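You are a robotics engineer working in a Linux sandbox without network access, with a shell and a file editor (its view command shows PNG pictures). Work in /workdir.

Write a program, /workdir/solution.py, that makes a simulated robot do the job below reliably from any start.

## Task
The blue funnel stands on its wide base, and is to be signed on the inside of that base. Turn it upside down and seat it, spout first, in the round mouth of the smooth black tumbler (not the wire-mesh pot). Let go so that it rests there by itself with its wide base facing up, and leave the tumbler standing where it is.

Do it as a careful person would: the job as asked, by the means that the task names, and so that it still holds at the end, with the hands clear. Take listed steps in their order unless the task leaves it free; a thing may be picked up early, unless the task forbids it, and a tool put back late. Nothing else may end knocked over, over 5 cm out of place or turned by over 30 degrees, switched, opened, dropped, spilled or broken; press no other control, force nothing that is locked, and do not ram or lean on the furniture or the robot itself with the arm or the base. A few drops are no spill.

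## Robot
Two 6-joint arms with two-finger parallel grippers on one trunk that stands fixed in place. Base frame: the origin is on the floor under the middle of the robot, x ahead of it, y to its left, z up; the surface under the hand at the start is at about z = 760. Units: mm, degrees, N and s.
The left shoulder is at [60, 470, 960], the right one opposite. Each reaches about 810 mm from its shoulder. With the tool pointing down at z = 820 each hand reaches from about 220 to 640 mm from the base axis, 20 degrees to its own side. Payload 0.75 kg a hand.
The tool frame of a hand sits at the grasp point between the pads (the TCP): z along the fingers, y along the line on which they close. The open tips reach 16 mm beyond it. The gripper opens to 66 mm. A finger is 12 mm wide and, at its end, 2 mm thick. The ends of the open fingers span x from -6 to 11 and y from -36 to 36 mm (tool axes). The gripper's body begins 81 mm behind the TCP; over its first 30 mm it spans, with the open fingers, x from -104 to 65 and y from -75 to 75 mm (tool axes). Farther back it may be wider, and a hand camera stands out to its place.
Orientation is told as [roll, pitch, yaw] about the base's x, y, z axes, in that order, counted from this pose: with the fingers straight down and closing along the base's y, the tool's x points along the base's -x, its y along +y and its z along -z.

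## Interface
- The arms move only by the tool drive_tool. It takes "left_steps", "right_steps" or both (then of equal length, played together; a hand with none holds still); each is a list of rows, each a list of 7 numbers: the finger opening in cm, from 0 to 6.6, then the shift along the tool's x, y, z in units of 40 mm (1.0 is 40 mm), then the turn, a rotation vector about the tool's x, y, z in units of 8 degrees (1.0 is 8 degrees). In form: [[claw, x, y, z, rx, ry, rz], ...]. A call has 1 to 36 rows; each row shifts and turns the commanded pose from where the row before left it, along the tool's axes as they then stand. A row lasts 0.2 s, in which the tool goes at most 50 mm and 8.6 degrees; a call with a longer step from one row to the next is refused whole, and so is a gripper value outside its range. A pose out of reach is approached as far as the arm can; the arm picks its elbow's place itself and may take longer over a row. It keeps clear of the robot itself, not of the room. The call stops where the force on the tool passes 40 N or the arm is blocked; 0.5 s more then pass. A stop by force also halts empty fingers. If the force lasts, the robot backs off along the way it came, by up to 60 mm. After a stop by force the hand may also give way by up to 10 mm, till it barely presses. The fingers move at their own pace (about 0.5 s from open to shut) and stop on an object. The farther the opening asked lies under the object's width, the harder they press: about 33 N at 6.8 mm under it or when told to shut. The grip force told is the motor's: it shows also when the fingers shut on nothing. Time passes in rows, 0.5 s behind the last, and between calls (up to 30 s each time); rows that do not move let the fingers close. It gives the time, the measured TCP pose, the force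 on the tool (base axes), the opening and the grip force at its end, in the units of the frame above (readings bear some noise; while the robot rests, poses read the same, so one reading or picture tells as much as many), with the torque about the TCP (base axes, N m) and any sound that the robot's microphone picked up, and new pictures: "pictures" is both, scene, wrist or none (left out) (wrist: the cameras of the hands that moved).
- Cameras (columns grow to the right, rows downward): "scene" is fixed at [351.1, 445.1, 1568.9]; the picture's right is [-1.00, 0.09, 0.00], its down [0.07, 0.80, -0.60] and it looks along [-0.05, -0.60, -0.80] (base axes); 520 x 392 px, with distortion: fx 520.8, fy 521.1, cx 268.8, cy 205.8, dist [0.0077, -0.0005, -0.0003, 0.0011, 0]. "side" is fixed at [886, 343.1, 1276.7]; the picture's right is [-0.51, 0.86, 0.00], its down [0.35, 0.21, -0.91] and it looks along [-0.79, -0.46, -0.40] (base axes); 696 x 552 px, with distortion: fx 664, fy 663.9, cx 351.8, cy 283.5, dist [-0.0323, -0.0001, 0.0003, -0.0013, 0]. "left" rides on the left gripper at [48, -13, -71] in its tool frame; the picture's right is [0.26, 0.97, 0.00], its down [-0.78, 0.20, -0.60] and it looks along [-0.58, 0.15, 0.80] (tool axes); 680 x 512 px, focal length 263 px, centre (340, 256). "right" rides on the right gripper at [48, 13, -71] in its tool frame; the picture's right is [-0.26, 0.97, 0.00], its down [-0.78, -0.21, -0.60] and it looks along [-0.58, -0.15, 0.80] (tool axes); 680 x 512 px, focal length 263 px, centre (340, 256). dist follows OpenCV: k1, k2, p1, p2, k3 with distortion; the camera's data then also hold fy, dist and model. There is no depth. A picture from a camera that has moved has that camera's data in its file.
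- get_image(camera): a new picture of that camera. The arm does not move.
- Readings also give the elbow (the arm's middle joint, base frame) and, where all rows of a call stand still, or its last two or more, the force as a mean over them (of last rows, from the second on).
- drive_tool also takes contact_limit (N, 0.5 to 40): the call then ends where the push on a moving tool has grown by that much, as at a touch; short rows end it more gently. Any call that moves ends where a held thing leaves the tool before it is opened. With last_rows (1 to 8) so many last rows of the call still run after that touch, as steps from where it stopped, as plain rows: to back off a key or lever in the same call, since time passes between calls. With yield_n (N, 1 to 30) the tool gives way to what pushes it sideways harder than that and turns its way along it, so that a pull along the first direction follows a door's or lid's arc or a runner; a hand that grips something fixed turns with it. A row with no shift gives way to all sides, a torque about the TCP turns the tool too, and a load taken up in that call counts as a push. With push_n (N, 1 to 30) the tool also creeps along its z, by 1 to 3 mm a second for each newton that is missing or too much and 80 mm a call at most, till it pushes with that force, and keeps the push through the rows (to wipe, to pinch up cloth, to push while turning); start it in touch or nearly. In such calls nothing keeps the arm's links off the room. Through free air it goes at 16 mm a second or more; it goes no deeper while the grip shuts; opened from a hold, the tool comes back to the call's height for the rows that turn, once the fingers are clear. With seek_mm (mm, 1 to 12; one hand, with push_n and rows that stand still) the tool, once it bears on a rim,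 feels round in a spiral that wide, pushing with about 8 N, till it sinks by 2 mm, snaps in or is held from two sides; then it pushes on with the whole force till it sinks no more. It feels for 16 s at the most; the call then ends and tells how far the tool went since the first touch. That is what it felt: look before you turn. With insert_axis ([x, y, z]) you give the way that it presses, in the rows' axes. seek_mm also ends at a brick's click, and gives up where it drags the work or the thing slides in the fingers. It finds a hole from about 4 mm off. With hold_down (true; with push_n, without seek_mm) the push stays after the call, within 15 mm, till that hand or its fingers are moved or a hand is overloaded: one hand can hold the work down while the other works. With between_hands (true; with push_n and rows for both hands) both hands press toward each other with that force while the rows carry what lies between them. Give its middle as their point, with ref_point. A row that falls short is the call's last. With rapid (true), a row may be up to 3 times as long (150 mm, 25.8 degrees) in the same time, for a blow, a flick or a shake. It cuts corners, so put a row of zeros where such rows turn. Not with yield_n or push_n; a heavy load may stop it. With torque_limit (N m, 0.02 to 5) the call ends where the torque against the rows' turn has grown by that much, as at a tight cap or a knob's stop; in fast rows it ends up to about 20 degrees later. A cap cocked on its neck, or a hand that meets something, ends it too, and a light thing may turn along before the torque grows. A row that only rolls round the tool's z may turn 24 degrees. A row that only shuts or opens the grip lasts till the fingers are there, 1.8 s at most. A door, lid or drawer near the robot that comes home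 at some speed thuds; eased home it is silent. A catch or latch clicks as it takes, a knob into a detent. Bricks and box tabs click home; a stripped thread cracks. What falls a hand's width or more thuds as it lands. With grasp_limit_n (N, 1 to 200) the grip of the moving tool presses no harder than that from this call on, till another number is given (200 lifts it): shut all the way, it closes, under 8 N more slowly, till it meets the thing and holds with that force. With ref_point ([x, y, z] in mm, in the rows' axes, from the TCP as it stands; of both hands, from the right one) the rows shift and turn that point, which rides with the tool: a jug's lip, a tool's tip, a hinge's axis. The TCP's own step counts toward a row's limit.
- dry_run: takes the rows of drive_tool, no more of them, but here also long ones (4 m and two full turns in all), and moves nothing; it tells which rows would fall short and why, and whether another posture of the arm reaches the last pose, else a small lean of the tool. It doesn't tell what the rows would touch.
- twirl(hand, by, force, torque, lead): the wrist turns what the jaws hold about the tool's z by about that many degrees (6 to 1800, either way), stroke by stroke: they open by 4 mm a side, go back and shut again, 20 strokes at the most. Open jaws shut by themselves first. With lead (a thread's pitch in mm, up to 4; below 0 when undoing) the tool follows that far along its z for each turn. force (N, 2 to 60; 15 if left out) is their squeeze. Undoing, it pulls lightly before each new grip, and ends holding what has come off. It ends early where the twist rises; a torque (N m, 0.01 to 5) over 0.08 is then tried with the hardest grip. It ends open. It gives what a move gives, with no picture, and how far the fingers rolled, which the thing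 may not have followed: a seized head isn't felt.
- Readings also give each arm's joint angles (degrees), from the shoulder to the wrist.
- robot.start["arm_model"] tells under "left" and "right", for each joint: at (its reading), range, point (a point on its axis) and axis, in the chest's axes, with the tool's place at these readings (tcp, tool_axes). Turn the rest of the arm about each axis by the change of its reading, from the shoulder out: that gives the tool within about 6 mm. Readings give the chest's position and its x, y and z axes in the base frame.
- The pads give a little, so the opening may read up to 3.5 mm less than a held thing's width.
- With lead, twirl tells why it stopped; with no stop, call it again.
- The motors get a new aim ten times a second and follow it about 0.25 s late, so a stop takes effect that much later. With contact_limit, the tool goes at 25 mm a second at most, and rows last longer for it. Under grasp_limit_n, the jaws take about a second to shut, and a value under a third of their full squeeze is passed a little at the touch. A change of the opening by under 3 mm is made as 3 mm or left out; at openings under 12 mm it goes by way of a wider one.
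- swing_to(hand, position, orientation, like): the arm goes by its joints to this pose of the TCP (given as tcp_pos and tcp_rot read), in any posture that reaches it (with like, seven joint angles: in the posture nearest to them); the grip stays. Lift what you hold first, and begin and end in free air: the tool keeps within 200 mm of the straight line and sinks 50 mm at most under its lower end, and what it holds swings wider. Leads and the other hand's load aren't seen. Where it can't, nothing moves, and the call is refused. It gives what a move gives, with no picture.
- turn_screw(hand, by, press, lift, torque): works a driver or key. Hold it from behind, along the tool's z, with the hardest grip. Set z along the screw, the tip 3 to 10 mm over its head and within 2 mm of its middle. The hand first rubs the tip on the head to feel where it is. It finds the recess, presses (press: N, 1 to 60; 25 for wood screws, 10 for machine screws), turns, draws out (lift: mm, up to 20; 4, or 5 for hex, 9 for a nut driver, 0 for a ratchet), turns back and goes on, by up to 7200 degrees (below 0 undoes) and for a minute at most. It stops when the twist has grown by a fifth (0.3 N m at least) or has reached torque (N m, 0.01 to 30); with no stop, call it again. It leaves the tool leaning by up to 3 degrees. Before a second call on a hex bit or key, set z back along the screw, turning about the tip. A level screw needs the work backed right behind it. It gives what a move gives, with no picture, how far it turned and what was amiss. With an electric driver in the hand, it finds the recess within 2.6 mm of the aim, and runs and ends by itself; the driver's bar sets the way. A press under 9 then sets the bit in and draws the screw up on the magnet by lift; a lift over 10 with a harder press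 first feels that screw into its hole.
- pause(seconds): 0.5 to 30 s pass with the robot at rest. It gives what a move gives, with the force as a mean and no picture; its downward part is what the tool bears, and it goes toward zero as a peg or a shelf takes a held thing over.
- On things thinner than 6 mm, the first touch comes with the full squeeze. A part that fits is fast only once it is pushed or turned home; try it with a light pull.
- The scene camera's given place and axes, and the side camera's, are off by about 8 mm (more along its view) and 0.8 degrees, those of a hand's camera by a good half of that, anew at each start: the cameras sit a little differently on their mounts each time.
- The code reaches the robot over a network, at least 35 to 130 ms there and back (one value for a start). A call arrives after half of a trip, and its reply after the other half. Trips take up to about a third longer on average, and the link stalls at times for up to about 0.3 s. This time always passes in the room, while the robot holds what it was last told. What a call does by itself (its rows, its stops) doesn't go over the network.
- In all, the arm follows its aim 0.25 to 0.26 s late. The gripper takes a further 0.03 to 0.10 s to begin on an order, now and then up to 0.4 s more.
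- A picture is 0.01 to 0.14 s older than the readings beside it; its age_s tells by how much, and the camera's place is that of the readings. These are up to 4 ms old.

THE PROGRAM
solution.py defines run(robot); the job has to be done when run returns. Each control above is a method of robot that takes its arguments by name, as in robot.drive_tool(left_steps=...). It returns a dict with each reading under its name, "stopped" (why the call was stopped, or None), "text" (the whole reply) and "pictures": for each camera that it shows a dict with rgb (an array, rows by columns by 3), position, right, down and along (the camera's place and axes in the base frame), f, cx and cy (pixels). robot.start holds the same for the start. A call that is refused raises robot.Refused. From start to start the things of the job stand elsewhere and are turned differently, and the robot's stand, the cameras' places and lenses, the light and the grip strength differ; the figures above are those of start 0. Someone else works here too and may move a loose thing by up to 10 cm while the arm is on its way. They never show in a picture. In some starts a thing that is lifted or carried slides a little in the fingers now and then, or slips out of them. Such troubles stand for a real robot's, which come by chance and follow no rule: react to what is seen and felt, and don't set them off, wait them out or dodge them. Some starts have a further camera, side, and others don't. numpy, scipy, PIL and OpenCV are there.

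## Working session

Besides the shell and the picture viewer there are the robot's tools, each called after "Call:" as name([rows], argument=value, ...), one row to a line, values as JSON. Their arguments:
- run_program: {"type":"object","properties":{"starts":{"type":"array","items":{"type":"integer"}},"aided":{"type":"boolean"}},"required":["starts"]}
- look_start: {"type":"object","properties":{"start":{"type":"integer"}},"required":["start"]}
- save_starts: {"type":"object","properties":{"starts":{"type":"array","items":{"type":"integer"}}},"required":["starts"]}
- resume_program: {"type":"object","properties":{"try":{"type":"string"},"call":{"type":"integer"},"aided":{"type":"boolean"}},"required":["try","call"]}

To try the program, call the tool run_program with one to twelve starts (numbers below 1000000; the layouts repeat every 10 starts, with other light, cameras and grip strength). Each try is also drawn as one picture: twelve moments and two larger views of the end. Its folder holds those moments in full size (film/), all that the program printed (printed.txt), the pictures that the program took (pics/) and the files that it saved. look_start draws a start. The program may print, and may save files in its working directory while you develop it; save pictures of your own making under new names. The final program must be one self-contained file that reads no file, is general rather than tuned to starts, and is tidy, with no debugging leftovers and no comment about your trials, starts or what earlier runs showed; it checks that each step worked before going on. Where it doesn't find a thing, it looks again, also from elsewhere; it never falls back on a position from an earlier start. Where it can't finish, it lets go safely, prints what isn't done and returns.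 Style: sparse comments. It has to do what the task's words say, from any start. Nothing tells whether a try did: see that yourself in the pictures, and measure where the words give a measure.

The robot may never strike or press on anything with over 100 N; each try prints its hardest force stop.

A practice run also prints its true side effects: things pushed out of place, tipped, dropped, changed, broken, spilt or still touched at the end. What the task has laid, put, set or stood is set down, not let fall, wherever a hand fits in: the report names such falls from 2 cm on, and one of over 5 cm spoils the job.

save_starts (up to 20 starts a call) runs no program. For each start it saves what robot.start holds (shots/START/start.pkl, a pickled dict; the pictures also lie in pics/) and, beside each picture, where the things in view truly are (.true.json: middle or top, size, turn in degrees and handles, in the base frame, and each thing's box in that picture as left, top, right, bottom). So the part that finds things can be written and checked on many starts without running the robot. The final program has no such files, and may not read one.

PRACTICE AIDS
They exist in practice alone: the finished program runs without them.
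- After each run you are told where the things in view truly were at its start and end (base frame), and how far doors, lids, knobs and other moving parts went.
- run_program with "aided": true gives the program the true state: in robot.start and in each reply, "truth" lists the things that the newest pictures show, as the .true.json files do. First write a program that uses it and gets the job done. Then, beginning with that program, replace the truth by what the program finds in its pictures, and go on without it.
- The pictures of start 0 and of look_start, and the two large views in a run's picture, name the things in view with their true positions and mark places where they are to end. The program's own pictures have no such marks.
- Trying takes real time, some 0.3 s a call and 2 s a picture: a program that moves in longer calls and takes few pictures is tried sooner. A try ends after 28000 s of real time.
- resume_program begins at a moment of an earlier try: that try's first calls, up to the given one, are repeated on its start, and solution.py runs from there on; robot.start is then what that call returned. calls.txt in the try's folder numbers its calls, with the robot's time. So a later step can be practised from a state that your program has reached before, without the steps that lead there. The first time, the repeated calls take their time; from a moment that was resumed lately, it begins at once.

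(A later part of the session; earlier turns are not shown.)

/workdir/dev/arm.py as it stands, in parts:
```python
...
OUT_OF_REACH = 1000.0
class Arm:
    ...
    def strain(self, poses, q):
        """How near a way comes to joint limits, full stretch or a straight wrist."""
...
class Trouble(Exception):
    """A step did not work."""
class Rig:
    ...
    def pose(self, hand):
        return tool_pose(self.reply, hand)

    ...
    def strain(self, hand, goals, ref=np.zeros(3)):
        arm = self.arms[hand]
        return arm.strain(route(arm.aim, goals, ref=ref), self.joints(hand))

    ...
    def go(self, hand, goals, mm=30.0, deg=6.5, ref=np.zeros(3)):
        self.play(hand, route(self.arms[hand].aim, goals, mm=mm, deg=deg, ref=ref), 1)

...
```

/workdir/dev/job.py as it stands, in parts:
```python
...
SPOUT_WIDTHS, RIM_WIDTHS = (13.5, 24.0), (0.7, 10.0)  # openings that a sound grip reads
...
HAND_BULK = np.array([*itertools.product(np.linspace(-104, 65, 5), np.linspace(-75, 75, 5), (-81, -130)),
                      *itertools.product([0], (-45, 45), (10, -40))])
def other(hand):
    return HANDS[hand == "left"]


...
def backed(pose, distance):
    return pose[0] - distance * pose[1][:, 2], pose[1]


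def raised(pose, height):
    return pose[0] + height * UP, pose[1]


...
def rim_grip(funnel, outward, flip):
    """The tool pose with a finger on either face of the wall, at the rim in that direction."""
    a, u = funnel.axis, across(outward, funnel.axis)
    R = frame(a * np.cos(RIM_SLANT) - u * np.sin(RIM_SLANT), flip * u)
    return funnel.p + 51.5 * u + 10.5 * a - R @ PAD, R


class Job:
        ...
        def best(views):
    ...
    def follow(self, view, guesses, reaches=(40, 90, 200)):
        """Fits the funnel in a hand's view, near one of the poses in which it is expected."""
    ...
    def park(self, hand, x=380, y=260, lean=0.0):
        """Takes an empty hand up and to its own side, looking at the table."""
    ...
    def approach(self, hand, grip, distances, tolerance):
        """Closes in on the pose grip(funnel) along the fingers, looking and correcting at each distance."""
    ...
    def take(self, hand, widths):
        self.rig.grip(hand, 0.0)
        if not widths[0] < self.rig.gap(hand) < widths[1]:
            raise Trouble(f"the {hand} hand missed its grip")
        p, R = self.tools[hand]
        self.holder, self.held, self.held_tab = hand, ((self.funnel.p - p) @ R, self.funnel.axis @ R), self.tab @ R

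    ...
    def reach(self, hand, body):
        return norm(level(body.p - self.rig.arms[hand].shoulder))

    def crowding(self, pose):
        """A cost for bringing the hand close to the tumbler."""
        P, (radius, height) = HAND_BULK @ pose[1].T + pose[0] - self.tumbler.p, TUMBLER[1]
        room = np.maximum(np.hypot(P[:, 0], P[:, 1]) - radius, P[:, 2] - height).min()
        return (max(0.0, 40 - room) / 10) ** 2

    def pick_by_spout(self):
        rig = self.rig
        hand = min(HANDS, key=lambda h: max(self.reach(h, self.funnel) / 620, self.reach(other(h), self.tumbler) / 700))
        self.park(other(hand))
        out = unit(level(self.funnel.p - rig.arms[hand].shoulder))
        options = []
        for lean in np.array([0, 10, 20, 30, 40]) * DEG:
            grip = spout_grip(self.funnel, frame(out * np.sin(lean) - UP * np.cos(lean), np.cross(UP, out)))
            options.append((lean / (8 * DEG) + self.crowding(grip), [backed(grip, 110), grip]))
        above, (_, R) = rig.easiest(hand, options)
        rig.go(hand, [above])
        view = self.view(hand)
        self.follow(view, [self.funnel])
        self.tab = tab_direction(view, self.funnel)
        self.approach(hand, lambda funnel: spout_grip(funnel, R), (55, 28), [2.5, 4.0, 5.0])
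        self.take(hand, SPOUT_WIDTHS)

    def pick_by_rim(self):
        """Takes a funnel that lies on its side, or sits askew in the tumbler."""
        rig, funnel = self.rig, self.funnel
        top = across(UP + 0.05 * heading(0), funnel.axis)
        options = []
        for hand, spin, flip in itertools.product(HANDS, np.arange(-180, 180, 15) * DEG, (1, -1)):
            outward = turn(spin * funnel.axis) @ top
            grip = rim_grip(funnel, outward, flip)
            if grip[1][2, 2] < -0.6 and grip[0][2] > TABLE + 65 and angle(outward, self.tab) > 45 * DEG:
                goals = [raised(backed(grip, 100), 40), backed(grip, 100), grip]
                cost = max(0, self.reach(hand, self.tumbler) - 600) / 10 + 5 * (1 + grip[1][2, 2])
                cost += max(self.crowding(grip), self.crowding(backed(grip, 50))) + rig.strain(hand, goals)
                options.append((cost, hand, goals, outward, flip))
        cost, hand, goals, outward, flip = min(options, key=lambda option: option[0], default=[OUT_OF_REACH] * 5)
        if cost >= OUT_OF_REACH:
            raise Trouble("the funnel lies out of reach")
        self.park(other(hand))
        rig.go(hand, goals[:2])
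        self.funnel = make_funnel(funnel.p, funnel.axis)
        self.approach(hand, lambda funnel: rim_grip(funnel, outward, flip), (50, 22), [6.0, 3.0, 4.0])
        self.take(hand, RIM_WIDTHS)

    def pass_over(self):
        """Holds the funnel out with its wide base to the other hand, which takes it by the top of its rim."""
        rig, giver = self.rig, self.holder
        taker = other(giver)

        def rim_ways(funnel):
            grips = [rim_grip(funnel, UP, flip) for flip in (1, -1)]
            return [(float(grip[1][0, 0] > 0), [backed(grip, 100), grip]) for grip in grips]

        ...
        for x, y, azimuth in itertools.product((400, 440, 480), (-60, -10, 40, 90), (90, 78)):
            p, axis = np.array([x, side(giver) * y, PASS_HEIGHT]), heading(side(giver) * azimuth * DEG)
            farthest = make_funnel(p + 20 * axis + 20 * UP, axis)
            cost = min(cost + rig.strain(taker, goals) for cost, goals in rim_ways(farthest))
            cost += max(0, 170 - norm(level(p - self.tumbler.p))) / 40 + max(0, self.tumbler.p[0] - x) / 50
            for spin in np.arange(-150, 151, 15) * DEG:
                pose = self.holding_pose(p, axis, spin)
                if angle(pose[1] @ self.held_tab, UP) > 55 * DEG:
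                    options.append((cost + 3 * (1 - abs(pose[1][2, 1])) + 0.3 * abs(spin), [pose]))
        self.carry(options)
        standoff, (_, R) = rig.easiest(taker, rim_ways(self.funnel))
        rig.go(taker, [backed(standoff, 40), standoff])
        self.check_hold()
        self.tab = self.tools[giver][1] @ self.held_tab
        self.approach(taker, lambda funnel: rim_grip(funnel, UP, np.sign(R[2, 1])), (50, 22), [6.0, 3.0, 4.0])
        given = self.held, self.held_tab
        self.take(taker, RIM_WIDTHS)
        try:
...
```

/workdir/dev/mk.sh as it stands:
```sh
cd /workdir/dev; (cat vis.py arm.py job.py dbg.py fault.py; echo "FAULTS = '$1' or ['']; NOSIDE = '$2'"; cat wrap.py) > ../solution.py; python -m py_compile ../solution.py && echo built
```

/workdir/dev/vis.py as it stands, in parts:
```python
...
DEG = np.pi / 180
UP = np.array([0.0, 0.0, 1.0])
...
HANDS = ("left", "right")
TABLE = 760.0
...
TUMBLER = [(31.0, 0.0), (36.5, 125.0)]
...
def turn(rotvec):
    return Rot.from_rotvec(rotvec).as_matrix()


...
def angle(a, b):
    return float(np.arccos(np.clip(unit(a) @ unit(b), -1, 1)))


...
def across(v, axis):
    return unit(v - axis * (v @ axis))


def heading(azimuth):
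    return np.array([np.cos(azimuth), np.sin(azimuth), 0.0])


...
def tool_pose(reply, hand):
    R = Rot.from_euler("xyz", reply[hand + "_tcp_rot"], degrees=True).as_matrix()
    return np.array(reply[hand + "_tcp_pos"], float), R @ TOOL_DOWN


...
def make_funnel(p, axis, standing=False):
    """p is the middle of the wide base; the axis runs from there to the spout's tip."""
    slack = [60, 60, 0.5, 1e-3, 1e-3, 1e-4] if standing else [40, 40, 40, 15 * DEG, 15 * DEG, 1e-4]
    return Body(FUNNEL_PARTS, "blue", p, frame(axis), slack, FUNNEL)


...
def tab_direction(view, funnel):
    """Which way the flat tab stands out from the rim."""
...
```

View /workdir/pics/v.png

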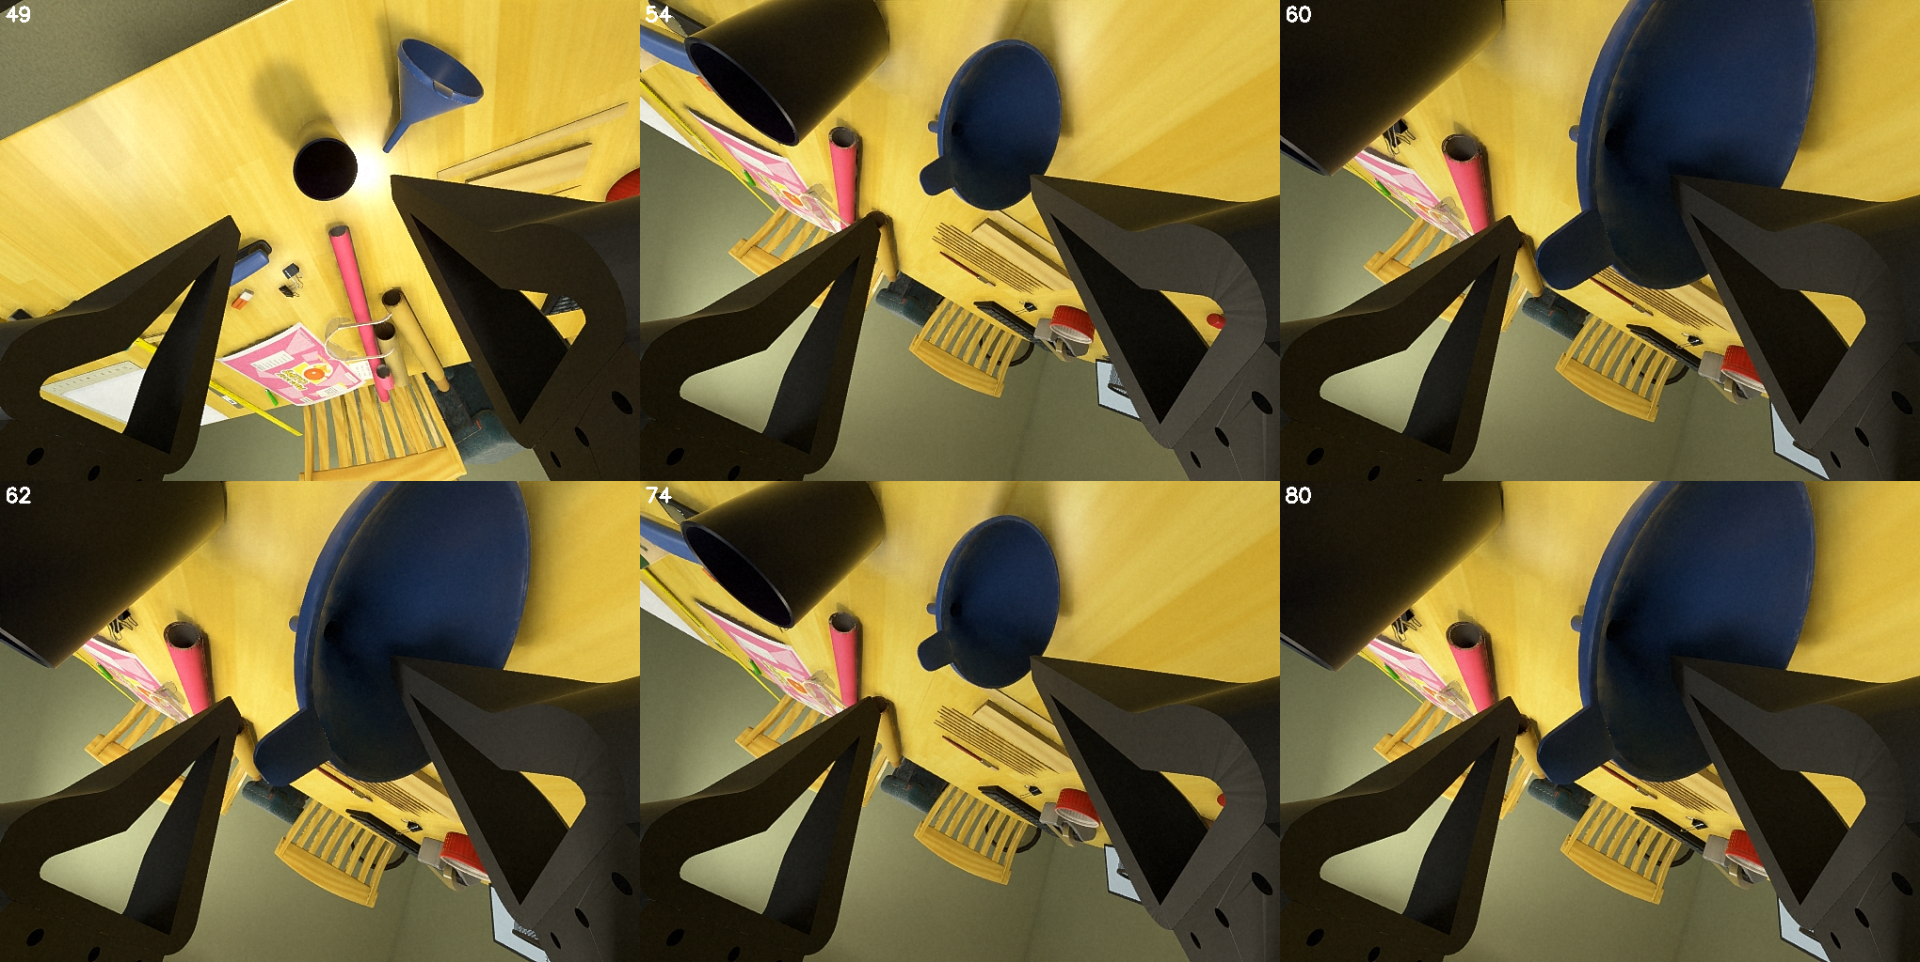

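View /workdir/runs/019_start9054/film.png

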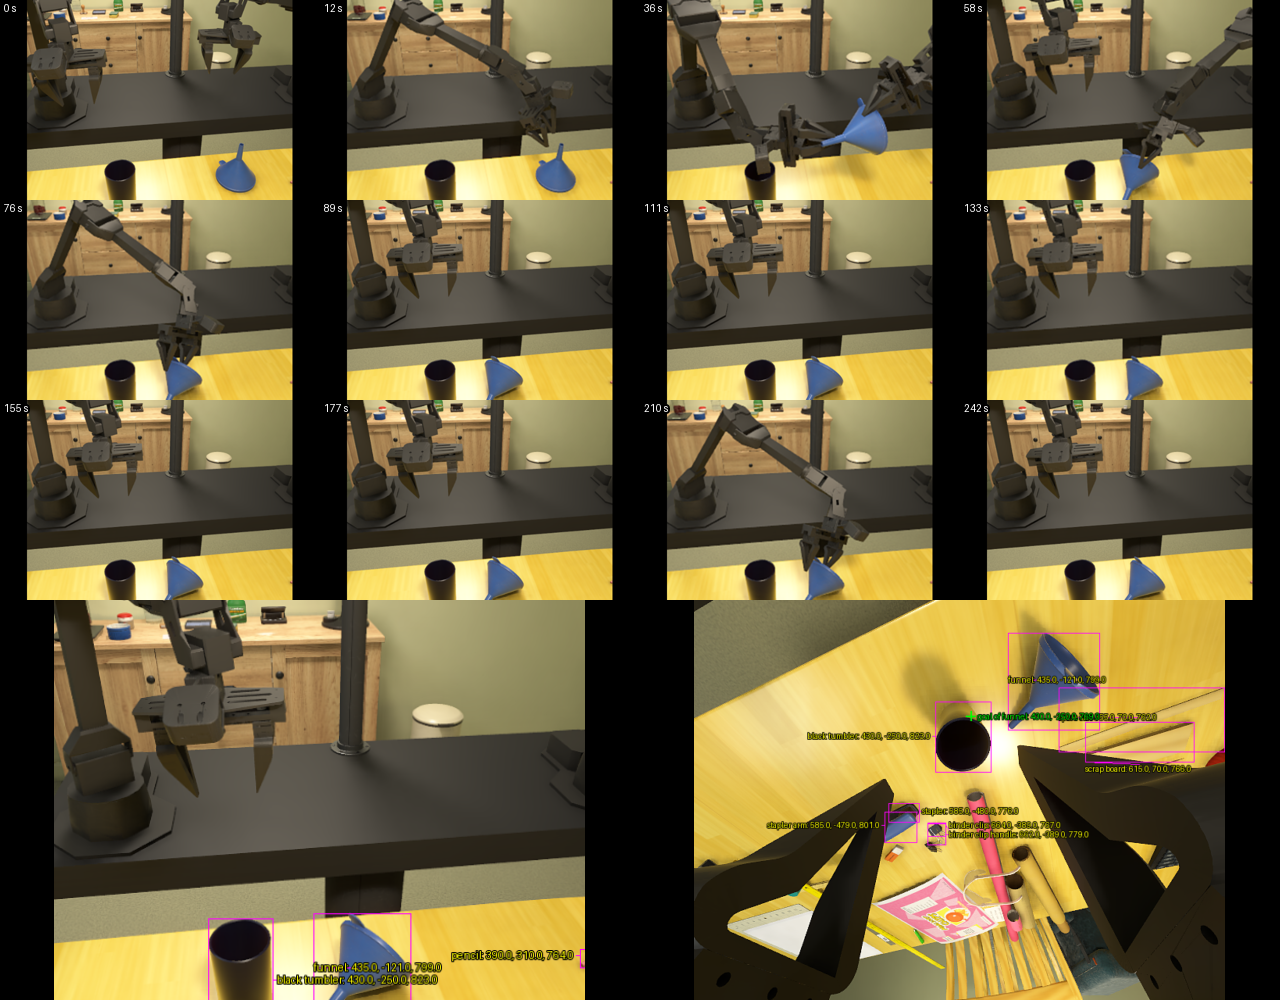

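```bash
cd /workdir; cat runs/019_start9043/full.txt | cut -c1-170; cat runs/019_start9043/printed.txt | tail
```

```text
  #1 scene  #2 right  #3 left  #4 side    found [399.1  74.5 760. ] [ 0. -0.  1.] tab [-1.  -0.1  0. ] tumbler [ 493.8 -103.6  760. ]
  #5 t5.4 l n9 p[ 381.  259. 1073.] q[33.  6. 80.  0. 95. 33.] F[14. -9.  6.] gap 66.0/0.1  
  #6 t8.2 r n11 p[365.  22. 951.] q[58. 27. 77. -0. 46.  1.] F[-11. -16.  -1.] gap 66.0/0.1  
  #7 right  #8 right    miss [  6.8   5.3 113. ] [ 2.5 -0.2 -2. ]
  #9 t10.7 r n7 p[375.  42. 898.] q[60. 35. 75. -5. 41.  3.] F[ -9. -19.   0.] gap 66.0/0.0  
  #10 right    miss [ 0.3  2.5 55. ] [ 0.2 -1.  -0.2]
  #11 t12.3 r n4 p[379.  56. 875.] q[60. 39. 73. -6. 38.  5.] F[-10. -18.   1.] gap 66.0/0.0  
  #12 right    miss [ 0.4 -0.  27.1] [ 0.4 -0.5  0.6]
  #13 t14.0 r n4 p[386.  68. 850.] q[60. 43. 70. -7. 36.  6.] F[-11. -19.   3.] gap 66.0/0.0  
  #14 right    miss [-2.  -1.1 -0.7] [0.9 0.6 0.9]
  #15 t15.6 r n2 p[386.  69. 851.] q[60. 43. 69. -7. 36.  6.] F[ -7. -14.   2.] gap 16.5/31.9  
  #16 right  #17 t18.0 r n8 p[386.  70. 978.] q[60. 39. 52. -5. 60.  3.] F[ -2.  -3. -10.] gap 16.5/31.8  
  #18 right  #19 t22.6 r n17 p[496. -32. 992.] q[ 33.  38.  94. 136.  64. -75.] F[1. 1. 4.] gap 16.5/32.1  
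  #20 right  #21 t27.6 l n13 p[ 454.  132. 1109.] q[28.  6. 91. 52. 49. 22.] F[-11.   8.  -4.] gap 66.0/0.0  
  #22 right  #23 left    miss [-23.8   0.8 117.4] [0.3 5.4 4.4]
  #24 t30.6 l n3 p[ 478.  136. 1108.] q[24. 12. 83. 54. 58. 15.] F[-16.   5.  -4.] gap 66.0/0.1  
  #25 t32.8 l n8 p[ 489.   82. 1072.] q[29. 20. 78. 54. 52. 16.] F[-13.   9.  -2.] gap 66.0/0.1  
  #26 left    miss [-3.  -0.8 49.5] [ 0.1  0.8 -1.7]
  #27 t34.4 l n4 p[ 498.   59. 1057.] q[31. 24. 74. 55. 51. 19.] F[-14.   9.  -3.] gap 66.0/0.0  
  #28 left    miss [ 1.8 -0.3 20.9] [ 0.  -0.9  1.6]
  #29 t36.1 l n4 p[ 500.   40. 1047.] q[33. 27. 72. 54. 48. 18.] F[-10.   9.  -1.] gap 66.0/0.2  
  #30 left    miss [-2.1  1.9 -0.5] [ 0.3  1.4 -0.8]
  #31 t37.7 l n2 p[ 500.   40. 1046.] q[33. 27. 72. 54. 48. 19.] F[-16.  11.   0.] gap 4.0/32.2  
  #32 left  #33 t39.3 r n2 p[496. -32. 989.] q[ 34.  38.  95. 136.  64. -75.] F[-6. -4.  4.] gap 66.0/0.0  
  #34 t41.1 r n6 p[477. -96. 962.] q[ 27.  35. 108. 133.  73. -79.] F[13.  8. -8.] gap 66.0/0.1  
  #35 t45.5 r n19 p[ 379. -262. 1082.] q[33.  4. 81.  1. 95. 33.] F[-14. -10. -10.] gap 66.0/0.1  
  #36 left  #37 t47.2 l n4 p[ 502.   39. 1082.] q[33. 27. 65. 49. 53. 27.] F[-7.  4. -7.] gap 4.0/32.4  
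  #38 leftTrouble: out of the left arm's reach
  #39 t48.7 r n3 p[ 379. -262. 1082.] q[33.  4. 81.  1. 95. 33.] F[-10.  -7.  -7.] gap 66.0/0.1  
  #40 leftTrouble: out of the left arm's reach
  #41 t50.4 r n3 p[ 379. -261. 1083.] q[33.  4. 81.  1. 95. 33.] F[-8. -6. -6.] gap 66.0/0.0  
  #42 leftTrouble: out of the left arm's reach
  #43 t51.9 r n3 p[ 379. -261. 1083.] q[33.  4. 81.  1. 95. 33.] F[-7. -5. -5.] gap 66.0/0.1  
  #44 leftTrouble: out of the left arm's reach
  #45 t53.4 r n3 p[ 379. -261. 1083.] q[33.  4. 81.  1. 95. 33.] F[-7. -6. -4.] gap 66.0/0.1  
  #46 t59.4 l n26 p[424.  10. 862.] q[ 64.  50.  59. -43.  71. 155.] F[ 2. -3.  5.] gap 4.0/31.4  
  #47 t61.2 l n2 p[424.  10. 863.] q[ 64.  50.  58. -43.  71. 155.] F[-7. 15. -1.] gap 66.0/0.0  
  #48 t66.0 l n21 p[ 381.  260. 1075.] q[33.  5. 81.  1. 95. 33.] F[-6.  3. -7.] gap 66.0/0.0  
  #49 scene  #50 right  #51 left  #52 side    found [402.3  53.8 813.3] [ 0.9 -0.3 -0.4] tab [-0.1  0.7 -0.7] tumbler [ 474.9 -104.4  760. ]
  #53 t69.9 l n3 p[ 381.  260. 1076.] q[33.  5. 81.  1. 95. 33.] F[-4.  1. -6.] gap 66.0/0.0  
  #54 t73.3 r n14 p[358.  18. 934.] q[ 71.  34.  74. -44.  60.  37.] F[2. 4. 6.] gap 66.0/0.1  
  #55 right    miss [  9.1  -3.5 105.2] [ 2.2 -1.7 -1.8]
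  #56 t75.5 r n7 p[392.  15. 891.] q[ 68.  39.  75. -50.  54.  40.] F[-1.  1.  5.] gap 66.0/0.1  
  #57 right    miss [-0.3  0.5 49.6] [ 0.1 -0.3  0.1]
  #58 t77.1 r n4 p[410.  14. 867.] q[ 66.  42.  74. -51.  52.  40.] F[ -9. -18.   4.] gap 66.0/0.1  
  #59 right    miss [-4.9  1.2 20. ] [-0.3 -0.4  0.6]
  #60 t78.7 r n4 p[425.  20. 854.] q[ 65.  46.  70. -51.  50.  39.] F[-11. -19.   3.] gap 66.0/0.1  
  #61 right    miss [ 0.6  1.  -0.6] [ 0.1 -0.2 -0.3]
  #62 t80.3 r n2 p[426.  22. 854.] q[ 64.  46.  70. -51.  50.  39.] F[-11. -20.   2.] gap 2.3/31.8  
  #63 right  #64 t83.6 r n12 p[ 412.   -0. 1061.] q[ 65.  32.  54. -39.  74.  14.] F[ -0.  -3. -10.] gap 2.3/32.3  
  #65 right  #66 t87.6 r n16 p[ 466. -150. 1021.] q[30. 17. 80. 24. 63. 38.] F[19. 11.  4.] gap 2.3/31.8  
  #67 right  #68 t90.7 l n12 p[ 383.   44. 1067.] q[52. 10. 83.  2. 48. -3.] F[-8. 10. -3.] gap 66.0/0.0  
    reckon [  1.2   1.6 106.4] axis [ -1.6  -0.7 -57.3]
  #69 right  #70 scene  #71 left  #72 side    seat [ -3.8  -1.5 115.7] axis [ -0.7   1.8 -57.3] held [ 2.6 47.5 16. ] [  1.2 -52.4  85.2] tumbler [ 481.4 -100.6  760.1]
  #73 t94.0 r n9 p[ 470. -152.  984.] q[30. 17. 87. 25. 54. 35.] F[3. 1. 7.] gap 2.3/31.8  
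    reckon [ 0.5 -1.9 77.2] axis [  1.2   1.5 -57.3]
  #74 right  #75 scene  #76 left  #77 side    seat [ 3.9 -3.4 78.7] axis [  0.8   1.5 -57.3] held [ 2.5 47.1 14.4] [  1.6 -53.3  84.6] tumbler [ 482.1 -104.4  760. ]
  #78 t96.3 r n4 p[ 466. -148.  965.] q[31. 19. 88. 24. 53. 35.] F[ 4. -0.  6.] gap 2.3/31.5  
    reckon [-1.2  0.8 57.6] axis [  0.2  -0.  -57.3]
  #79 right  #80 scene  #81 left  #82 side    seat [-0.1  0.8 57.4] axis [ -0.1  -0.2 -57.3] held [ 2.6 47.  15.5] [  3.2 -53.   84.7] tumbler [ 482.  -101.5  760. ]
  #83 t98.9 r n5 p[ 465. -149.  936.] q[31. 20. 91. 25. 48. 33.] F[4. 1. 6.] gap 2.3/31.9  
    reckon [-0.5  1.1 27.2] axis [ -0.2  -0.3 -57.3]
  #84 right  #85 scene  #86 left  #87 side    seat [ 1.5 -0.4 27.3] axis [ -1.2  -0.3 -57.3] held [ 2.7 47.6 18.7] [  2.1 -50.3  86.4] tumbler [480.  -98.9 760. ]
  #88 t101.3 r n4 p[ 465. -148.  919.] q[32. 21. 94. 26. 44. 31.] F[4. 1. 7.] gap 2.3/31.9  
    reckon [ 0.7  0.2 10.3] axis [  0.    0.  -57.3]
  #89 t102.5 r n3 p[ 464. -148.  910.] q[32. 22. 95. 27. 43. 30.] F[3. 1. 6.] gap 2.3/31.9  
    reckon [-0.7  0.1  1.1] axis [  0.1  -0.1 -57.3]
  #90 t103.9 r n2 p[ 464. -148.  909.] q[32. 22. 95. 27. 42. 30.] F[-0. -0.  4.] gap 65.7/0.1  
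  #91 t105.7 r n6 p[ 453. -179.  954.] q[29. 15. 96. 26. 50. 30.] F[16. 10. -2.] gap 65.7/0.0  
  #92 t108.1 r n9 p[ 382. -260. 1069.] q[33.  6. 81.  0. 95. 33.] F[ -0.  -1. -10.] gap 65.7/0.0  
  #93 t111.3 l n13 p[ 382.  260. 1070.] q[33.  6. 81.  0. 94. 32.] F[ 0.  0. -7.] gap 66.0/0.1  
  #94 t112.5 r n3 p[ 382. -260. 1071.] q[33.  6. 81.  0. 95. 33.] F[ 3.  2. -5.] gap 65.7/0.0  
  #95 t115.5 l n12 p[ 375.   65. 1040.] q[ 52.   3. 103.   4.  25.  -4.] F[ 1. -1.  6.] gap 66.0/0.0  
  #96 scene  #97 right  #98 left  #99 side    seat [-0.7 -0.2  0.8] axis [  1.   -0.3 -57.3] held [ 2.7 47.6 18.7] [  2.1 -50.3  86.4] tumbler [482.2 -98.8 760. ]
  #100 left  #101 t119.8 l n13 p[ 379.  262. 1080.] q[33.  4. 81.  1. 94. 32.] F[-12.   7.  -8.] gap 66.0/0.1  
The funnel rests in the tumbler.
#38 leftTrouble: out of the left arm's reach
#40 leftTrouble: out of the left arm's reach
#42 leftTrouble: out of the left arm's reach
#44 leftTrouble: out of the left arm's reach
The funnel rests in the tumbler.
```

View /workdir/runs/019_start9043/film.png

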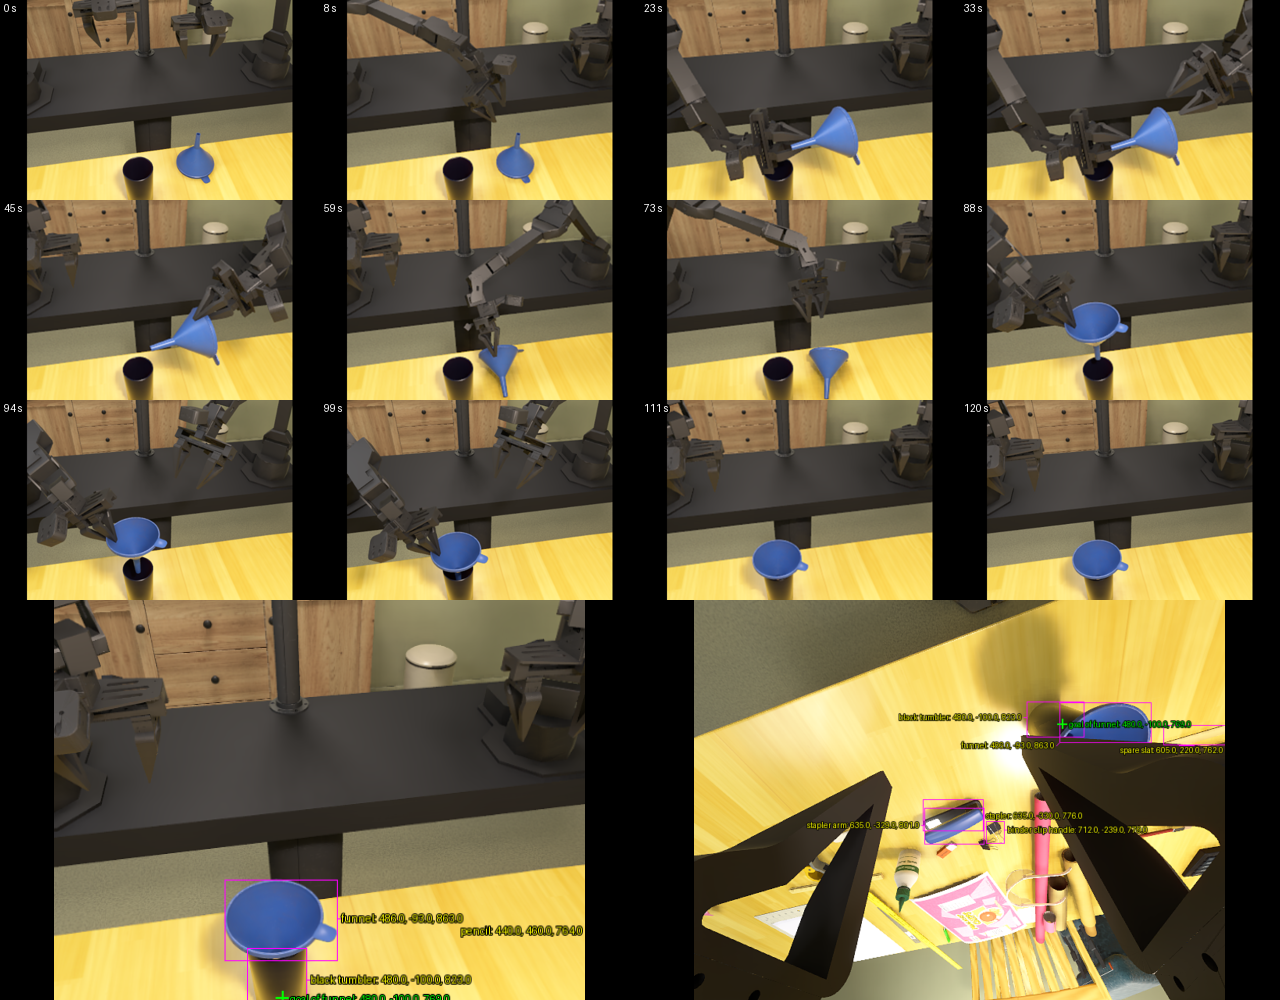

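```bash
cd /workdir/dev; cat > room.py <<'EOF'
import sys,glob,re,pickle,numpy as np,itertools
src=open('vis.py').read()+open('arm.py').read()+open('job.py').read()
exec(src)
np.set_printoptions(precision=0,suppress=True)
B=np.array([*itertools.product(np.linspace(-104,65,12),np.linspace(-75,75,12),(-81,-96,-111)),*itertools.product([0],(-45,45),(10,-40))])
def load(d):
    f=open(d+'/log.pkl','rb'); L=[]
    while True:
        try: L.append(pickle.load(f))
        except EOFError: return L
for d in sorted(glob.glob('/workdir/runs/'+sys.argv[1])):
    try: t=open(d+'/full.txt').read(); L=load(d)
    except Exception: continue
    m=re.findall(r'seat .*tumbler \[(.*?)\]',t) or re.findall(r'tumbler \[(.*?)\]',t)
    T=np.array(m[0].split(),float)
    prev=L[0][2]; out=[]
    for i,(name,kw,r) in enumerate(L[1:],1):
        if name!='drive_tool': continue
        for h in HANDS:
            if h+'_steps' not in kw: continue
            p,R=tool_pose(prev,h); poses=[(p,R)]
            for row in kw[h+'_steps']:
                p=p+R@np.array(row[1:4])*40; R=R@turn(np.array(row[4:])*8*DEG); poses.append((p,R))
            e=tool_pose(r,h)[0]-p
            poses=[(q+e*k/(len(poses)-1),S) for k,(q,S) in enumerate(poses)]
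            rooms=[]
            for q,S in poses:
                P=B@S.T+q-T; rooms.append(np.maximum(np.hypot(P[:,0],P[:,1])-36.5,P[:,2]-125).min())
            out.append((min(rooms),i,h[0],int(np.argmin(rooms)),len(rooms)-1,r[h+'_finger_gap']))
        prev=r
    out.sort()
    print(d.split('/')[-1],T[:2],' '.join(f'{a:.0f}mm@#{i}{h}[{k}/{n}]g{g:.0f}' for a,i,h,k,n,g in out[:4]))
EOF
python room.py '01[1289]_*'
```

```text
011_start100 [425. -57.] 37mm@#62r[2/2]g66 38mm@#63r[0/6]g66 38mm@#60r[0/4]g4 38mm@#55r[5/5]g4
011_start1099 [535. -56.] 43mm@#69r[0/3]g4 43mm@#68r[4/4]g4 44mm@#70r[0/2]g66 44mm@#71r[0/6]g66
011_start211 [ 479. -100.] 46mm@#60r[0/4]g2 46mm@#55r[5/5]g2 48mm@#61r[0/3]g2 50mm@#62r[0/2]g66
011_start322 [482. -53.] 41mm@#61r[0/4]g2 42mm@#62r[0/3]g2 42mm@#56r[1/4]g2 43mm@#51r[4/5]g2
011_start433 [ 481. -101.] 35mm@#64r[0/6]g66 35mm@#63r[2/2]g66 37mm@#62r[2/3]g3 47mm@#56r[5/5]g3
011_start544 [ 428. -251.] 38mm@#63r[2/2]g66 38mm@#64r[0/6]g66 39mm@#62r[2/3]g3 45mm@#61r[3/3]g3
011_start655 [529. -52.] 28mm@#62r[0/6]g66 28mm@#61r[2/2]g66 29mm@#60r[3/3]g2 39mm@#59r[3/4]g2
011_start766 [431.   2.] 48mm@#63r[0/2]g66 48mm@#62r[3/3]g4 48mm@#61r[4/4]g4 48mm@#64r[0/6]g66
011_start877 [434. -57.] 38mm@#62r[0/2]g2 38mm@#61r[3/3]g2 41mm@#63r[0/3]g2 41mm@#56r[1/3]g2
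011_start988 [534. -50.] 44mm@#66r[0/2]g2 45mm@#65r[3/3]g2 46mm@#67r[0/3]g2 48mm@#55r[0/4]g2
012_start2000 [429. -52.] 38mm@#67r[2/2]g66 38mm@#68r[0/6]g66 40mm@#66r[2/3]g4 44mm@#65r[0/4]g4
012_start2011 [ 481. -102.] 45mm@#61r[0/2]g4 45mm@#56r[5/5]g4 46mm@#66r[0/4]g4 47mm@#67r[0/3]g4
012_start2022 [485. -50.] 47mm@#61r[0/4]g2 47mm@#56r[5/5]g2 47mm@#64r[0/6]g66 47mm@#63r[2/2]g66
012_start2033 [485. -99.] 31mm@#73r[0/6]g66 32mm@#72r[2/2]g66 34mm@#71r[2/3]g2 45mm@#70r[4/4]g2
012_start2044 [ 435. -254.] 37mm@#62r[2/2]g66 37mm@#63r[0/6]g66 38mm@#61r[2/3]g2 45mm@#60r[0/4]g2
012_start2055 [529. -50.] 33mm@#64r[0/6]g66 33mm@#63r[2/2]g66 34mm@#62r[2/3]g4 41mm@#61r[2/2]g4
012_start2066 [434.  -4.] 45mm@#67r[0/4]g4 45mm@#62r[5/5]g4 46mm@#69r[2/2]g66 46mm@#70r[0/6]g66
012_start2077 [433. -51.] 49mm@#60r[3/3]g3 49mm@#61r[0/3]g3 50mm@#55r[1/4]g3 50mm@#63r[0/6]g66
012_start2088 [528. -56.] 40mm@#65r[0/2]g4 40mm@#60r[6/6]g4 41mm@#70r[0/4]g4 42mm@#71r[0/3]g4
012_start2099 [530. -53.] 42mm@#16l[0/9]g66 43mm@#14l[8/8]g66 46mm@#65r[3/3]g4 46mm@#66r[0/2]g66
012_start3105 [531. -52.] 30mm@#70r[0/6]g66 30mm@#69r[2/2]g66 30mm@#68r[2/2]g3 35mm@#67r[2/3]g3
012_start3208 [533. -53.] 42mm@#68r[2/2]g66 42mm@#69r[0/6]g66 42mm@#67r[2/3]g3 44mm@#66r[3/3]g3
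018_start9000 [429. -49.] 1mm@#13r[1/4]g66 4mm@#15r[0/2]g16 4mm@#17r[0/8]g16 5mm@#11r[4/4]g66
018_start9016 [429.   3.] 31mm@#13r[2/4]g66 32mm@#15r[2/2]g17 32mm@#17r[0/8]g17 32mm@#11r[4/4]g66
018_start9023 [480. -98.] -11mm@#27r[0/2]g17 -11mm@#29r[0/8]g17 -11mm@#25r[3/4]g66 6mm@#23r[4/4]g66
018_start9037 [429. -47.] 4mm@#14r[1/4]g66 7mm@#12r[3/4]g66 7mm@#16r[0/2]g16 8mm@#18r[0/8]g16
019_start9023 [ 481. -101.] 15mm@#33r[2/6]g66 15mm@#32r[1/2]g66 20mm@#19r[17/18]g17 38mm@#34r[0/18]g66
019_start9043 [ 481. -101.] -0mm@#34r[2/6]g66 3mm@#33r[0/2]g66 8mm@#19r[16/17]g16 28mm@#35r[0/19]g66
019_start9054 [ 428. -250.] 1mm@#33r[6/6]g66 3mm@#34r[0/18]g66 27mm@#32r[0/2]g66 30mm@#19r[17/18]g16
```

```bash
cd /workdir/dev; cp job.py old/job_ctx3.py; python - <<'EOF'
s=open('job.py').read()
old=s[s.index("    def pick_by_rim(self):"):s.index("    def pass_over(self):")]
new='''    def rim_choice(self):
        """The hand, its way in, and the place and sense of the grip that suit the loose funnel best."""
        funnel, options = self.funnel, []
        top = across(UP + 0.05 * heading(0), funnel.axis)
        for hand, spin, flip in itertools.product(HANDS, np.arange(-180, 180, 15) * DEG, (1, -1)):
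            outward = turn(spin * funnel.axis) @ top
            grip = rim_grip(funnel, outward, flip)
            if grip[1][2, 2] < -0.6 and grip[0][2] > TABLE + 65 and angle(outward, self.tab) > 45 * DEG:
                goals = [raised(backed(grip, 100), 40), backed(grip, 100), grip]
                cost = max(0, self.reach(hand, self.tumbler) - 600) / 10 + 5 * (1 + grip[1][2, 2])
                cost += self.crowding(grip) + self.rig.strain(hand, goals)
                options.append((cost, hand, goals[:2], outward, flip))
        cost, *choice = min(options, key=lambda option: option[0], default=[OUT_OF_REACH])
        if cost >= OUT_OF_REACH:
            raise Trouble("the funnel lies out of reach")
        return choice

    def pick_by_rim(self):
        """Takes a funnel that lies on its side, or sits askew in the tumbler, clear of its tab."""
        for _ in range(3):
            hand, goals, outward, flip = self.rim_choice()
            self.park(other(hand))
            self.look_from(hand, goals, make_funnel(self.funnel.p, self.funnel.axis))
            if angle(outward, self.tab) > 35 * DEG:
                break
        self.approach(hand, lambda funnel: rim_grip(funnel, outward, flip), (50, 22), [6.0, 3.0, 4.0])
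        self.take(hand, RIM_WIDTHS)

'''
s=s.replace(old,new)
old=s[s.index("    def crowding(self, pose):"):s.index("    def pick_by_spout(self):")]
new='''    def crowding(self, pose):
        """A cost for bringing the hand close to the tumbler, in this pose or on its way to it."""
        P = np.vstack([HAND_BULK @ R.T + p for p, R in (pose, backed(pose, 70))]) - self.tumbler.p
        radius, height = TUMBLER[1]
        room = np.maximum(np.hypot(P[:, 0], P[:, 1]) - radius, P[:, 2] - height).min()
        return (max(0.0, 40 - room) / 10) ** 2

    def look_from(self, hand, goals, guess):
        """Takes an empty hand near the funnel, to see just how it and its tab lie."""
        self.rig.go(hand, goals)
        view = self.view(hand)
        self.follow(view, [guess])
        self.tab = tab_direction(view, self.funnel)

'''
s=s.replace(old,new)
s=s.replace('''        rig.go(hand, [above])
        view = self.view(hand)
        self.follow(view, [self.funnel])
        self.tab = tab_direction(view, self.funnel)
''','''        self.look_from(hand, [above], self.funnel)
''')
s=s.replace('''                    options.append((cost + 3 * (1 - abs(pose[1][2, 1])) + 0.3 * abs(spin), [pose]))
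''','''                    askew = 3 * (1 - abs(pose[1][2, 1])) + 0.3 * abs(spin)
                    options.append((cost + askew + self.crowding(pose), [pose]))
''')
open('job.py','w').write(s)
EOF
diff old/job_ctx3.py job.py; sh mk.sh H
```

```text
294,295c294,296
<         """A cost for bringing the hand close to the tumbler."""
<         P, (radius, height) = HAND_BULK @ pose[1].T + pose[0] - self.tumbler.p, TUMBLER[1]
---
>         """A cost for bringing the hand close to the tumbler, in this pose or on its way to it."""
>         P = np.vstack([HAND_BULK @ R.T + p for p, R in (pose, backed(pose, 70))]) - self.tumbler.p
>         radius, height = TUMBLER[1]
298a300,306
>     def look_from(self, hand, goals, guess):
>         """Takes an empty hand near the funnel, to see just how it and its tab lie."""
>         self.rig.go(hand, goals)
>         view = self.view(hand)
>         self.follow(view, [guess])
>         self.tab = tab_direction(view, self.funnel)
> 
309,312c317
<         rig.go(hand, [above])
<         view = self.view(hand)
<         self.follow(view, [self.funnel])
<         self.tab = tab_direction(view, self.funnel)
---
>         self.look_from(hand, [above], self.funnel)
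316,318c321,323
<     def pick_by_rim(self):
<         """Takes a funnel that lies on its side, or sits askew in the tumbler."""
<         rig, funnel = self.rig, self.funnel
---
>     def rim_choice(self):
>         """The hand, its way in, and the place and sense of the grip that suit the loose funnel best."""
>         funnel, options = self.funnel, []
320d324
<         options = []
327,329c331,333
<                 cost += max(self.crowding(grip), self.crowding(backed(grip, 50))) + rig.strain(hand, goals)
<                 options.append((cost, hand, goals, outward, flip))
<         cost, hand, goals, outward, flip = min(options, key=lambda option: option[0], default=[OUT_OF_REACH] * 5)
---
>                 cost += self.crowding(grip) + self.rig.strain(hand, goals)
>                 options.append((cost, hand, goals[:2], outward, flip))
>         cost, *choice = min(options, key=lambda option: option[0], default=[OUT_OF_REACH])
332,334c336,345
<         self.park(other(hand))
<         rig.go(hand, goals[:2])
<         self.funnel = make_funnel(funnel.p, funnel.axis)
---
>         return choice
> 
>     def pick_by_rim(self):
>         """Takes a funnel that lies on its side, or sits askew in the tumbler, clear of its tab."""
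>         for _ in range(3):
>             hand, goals, outward, flip = self.rim_choice()
>             self.park(other(hand))
>             self.look_from(hand, goals, make_funnel(self.funnel.p, self.funnel.axis))
>             if angle(outward, self.tab) > 35 * DEG:
>                 break
357c368,369
<                     options.append((cost + 3 * (1 - abs(pose[1][2, 1])) + 0.3 * abs(spin), [pose]))
---
>                     askew = 3 * (1 - abs(pose[1][2, 1])) + 0.3 * abs(spin)
>                     options.append((cost + askew + self.crowding(pose), [pose]))
built
```

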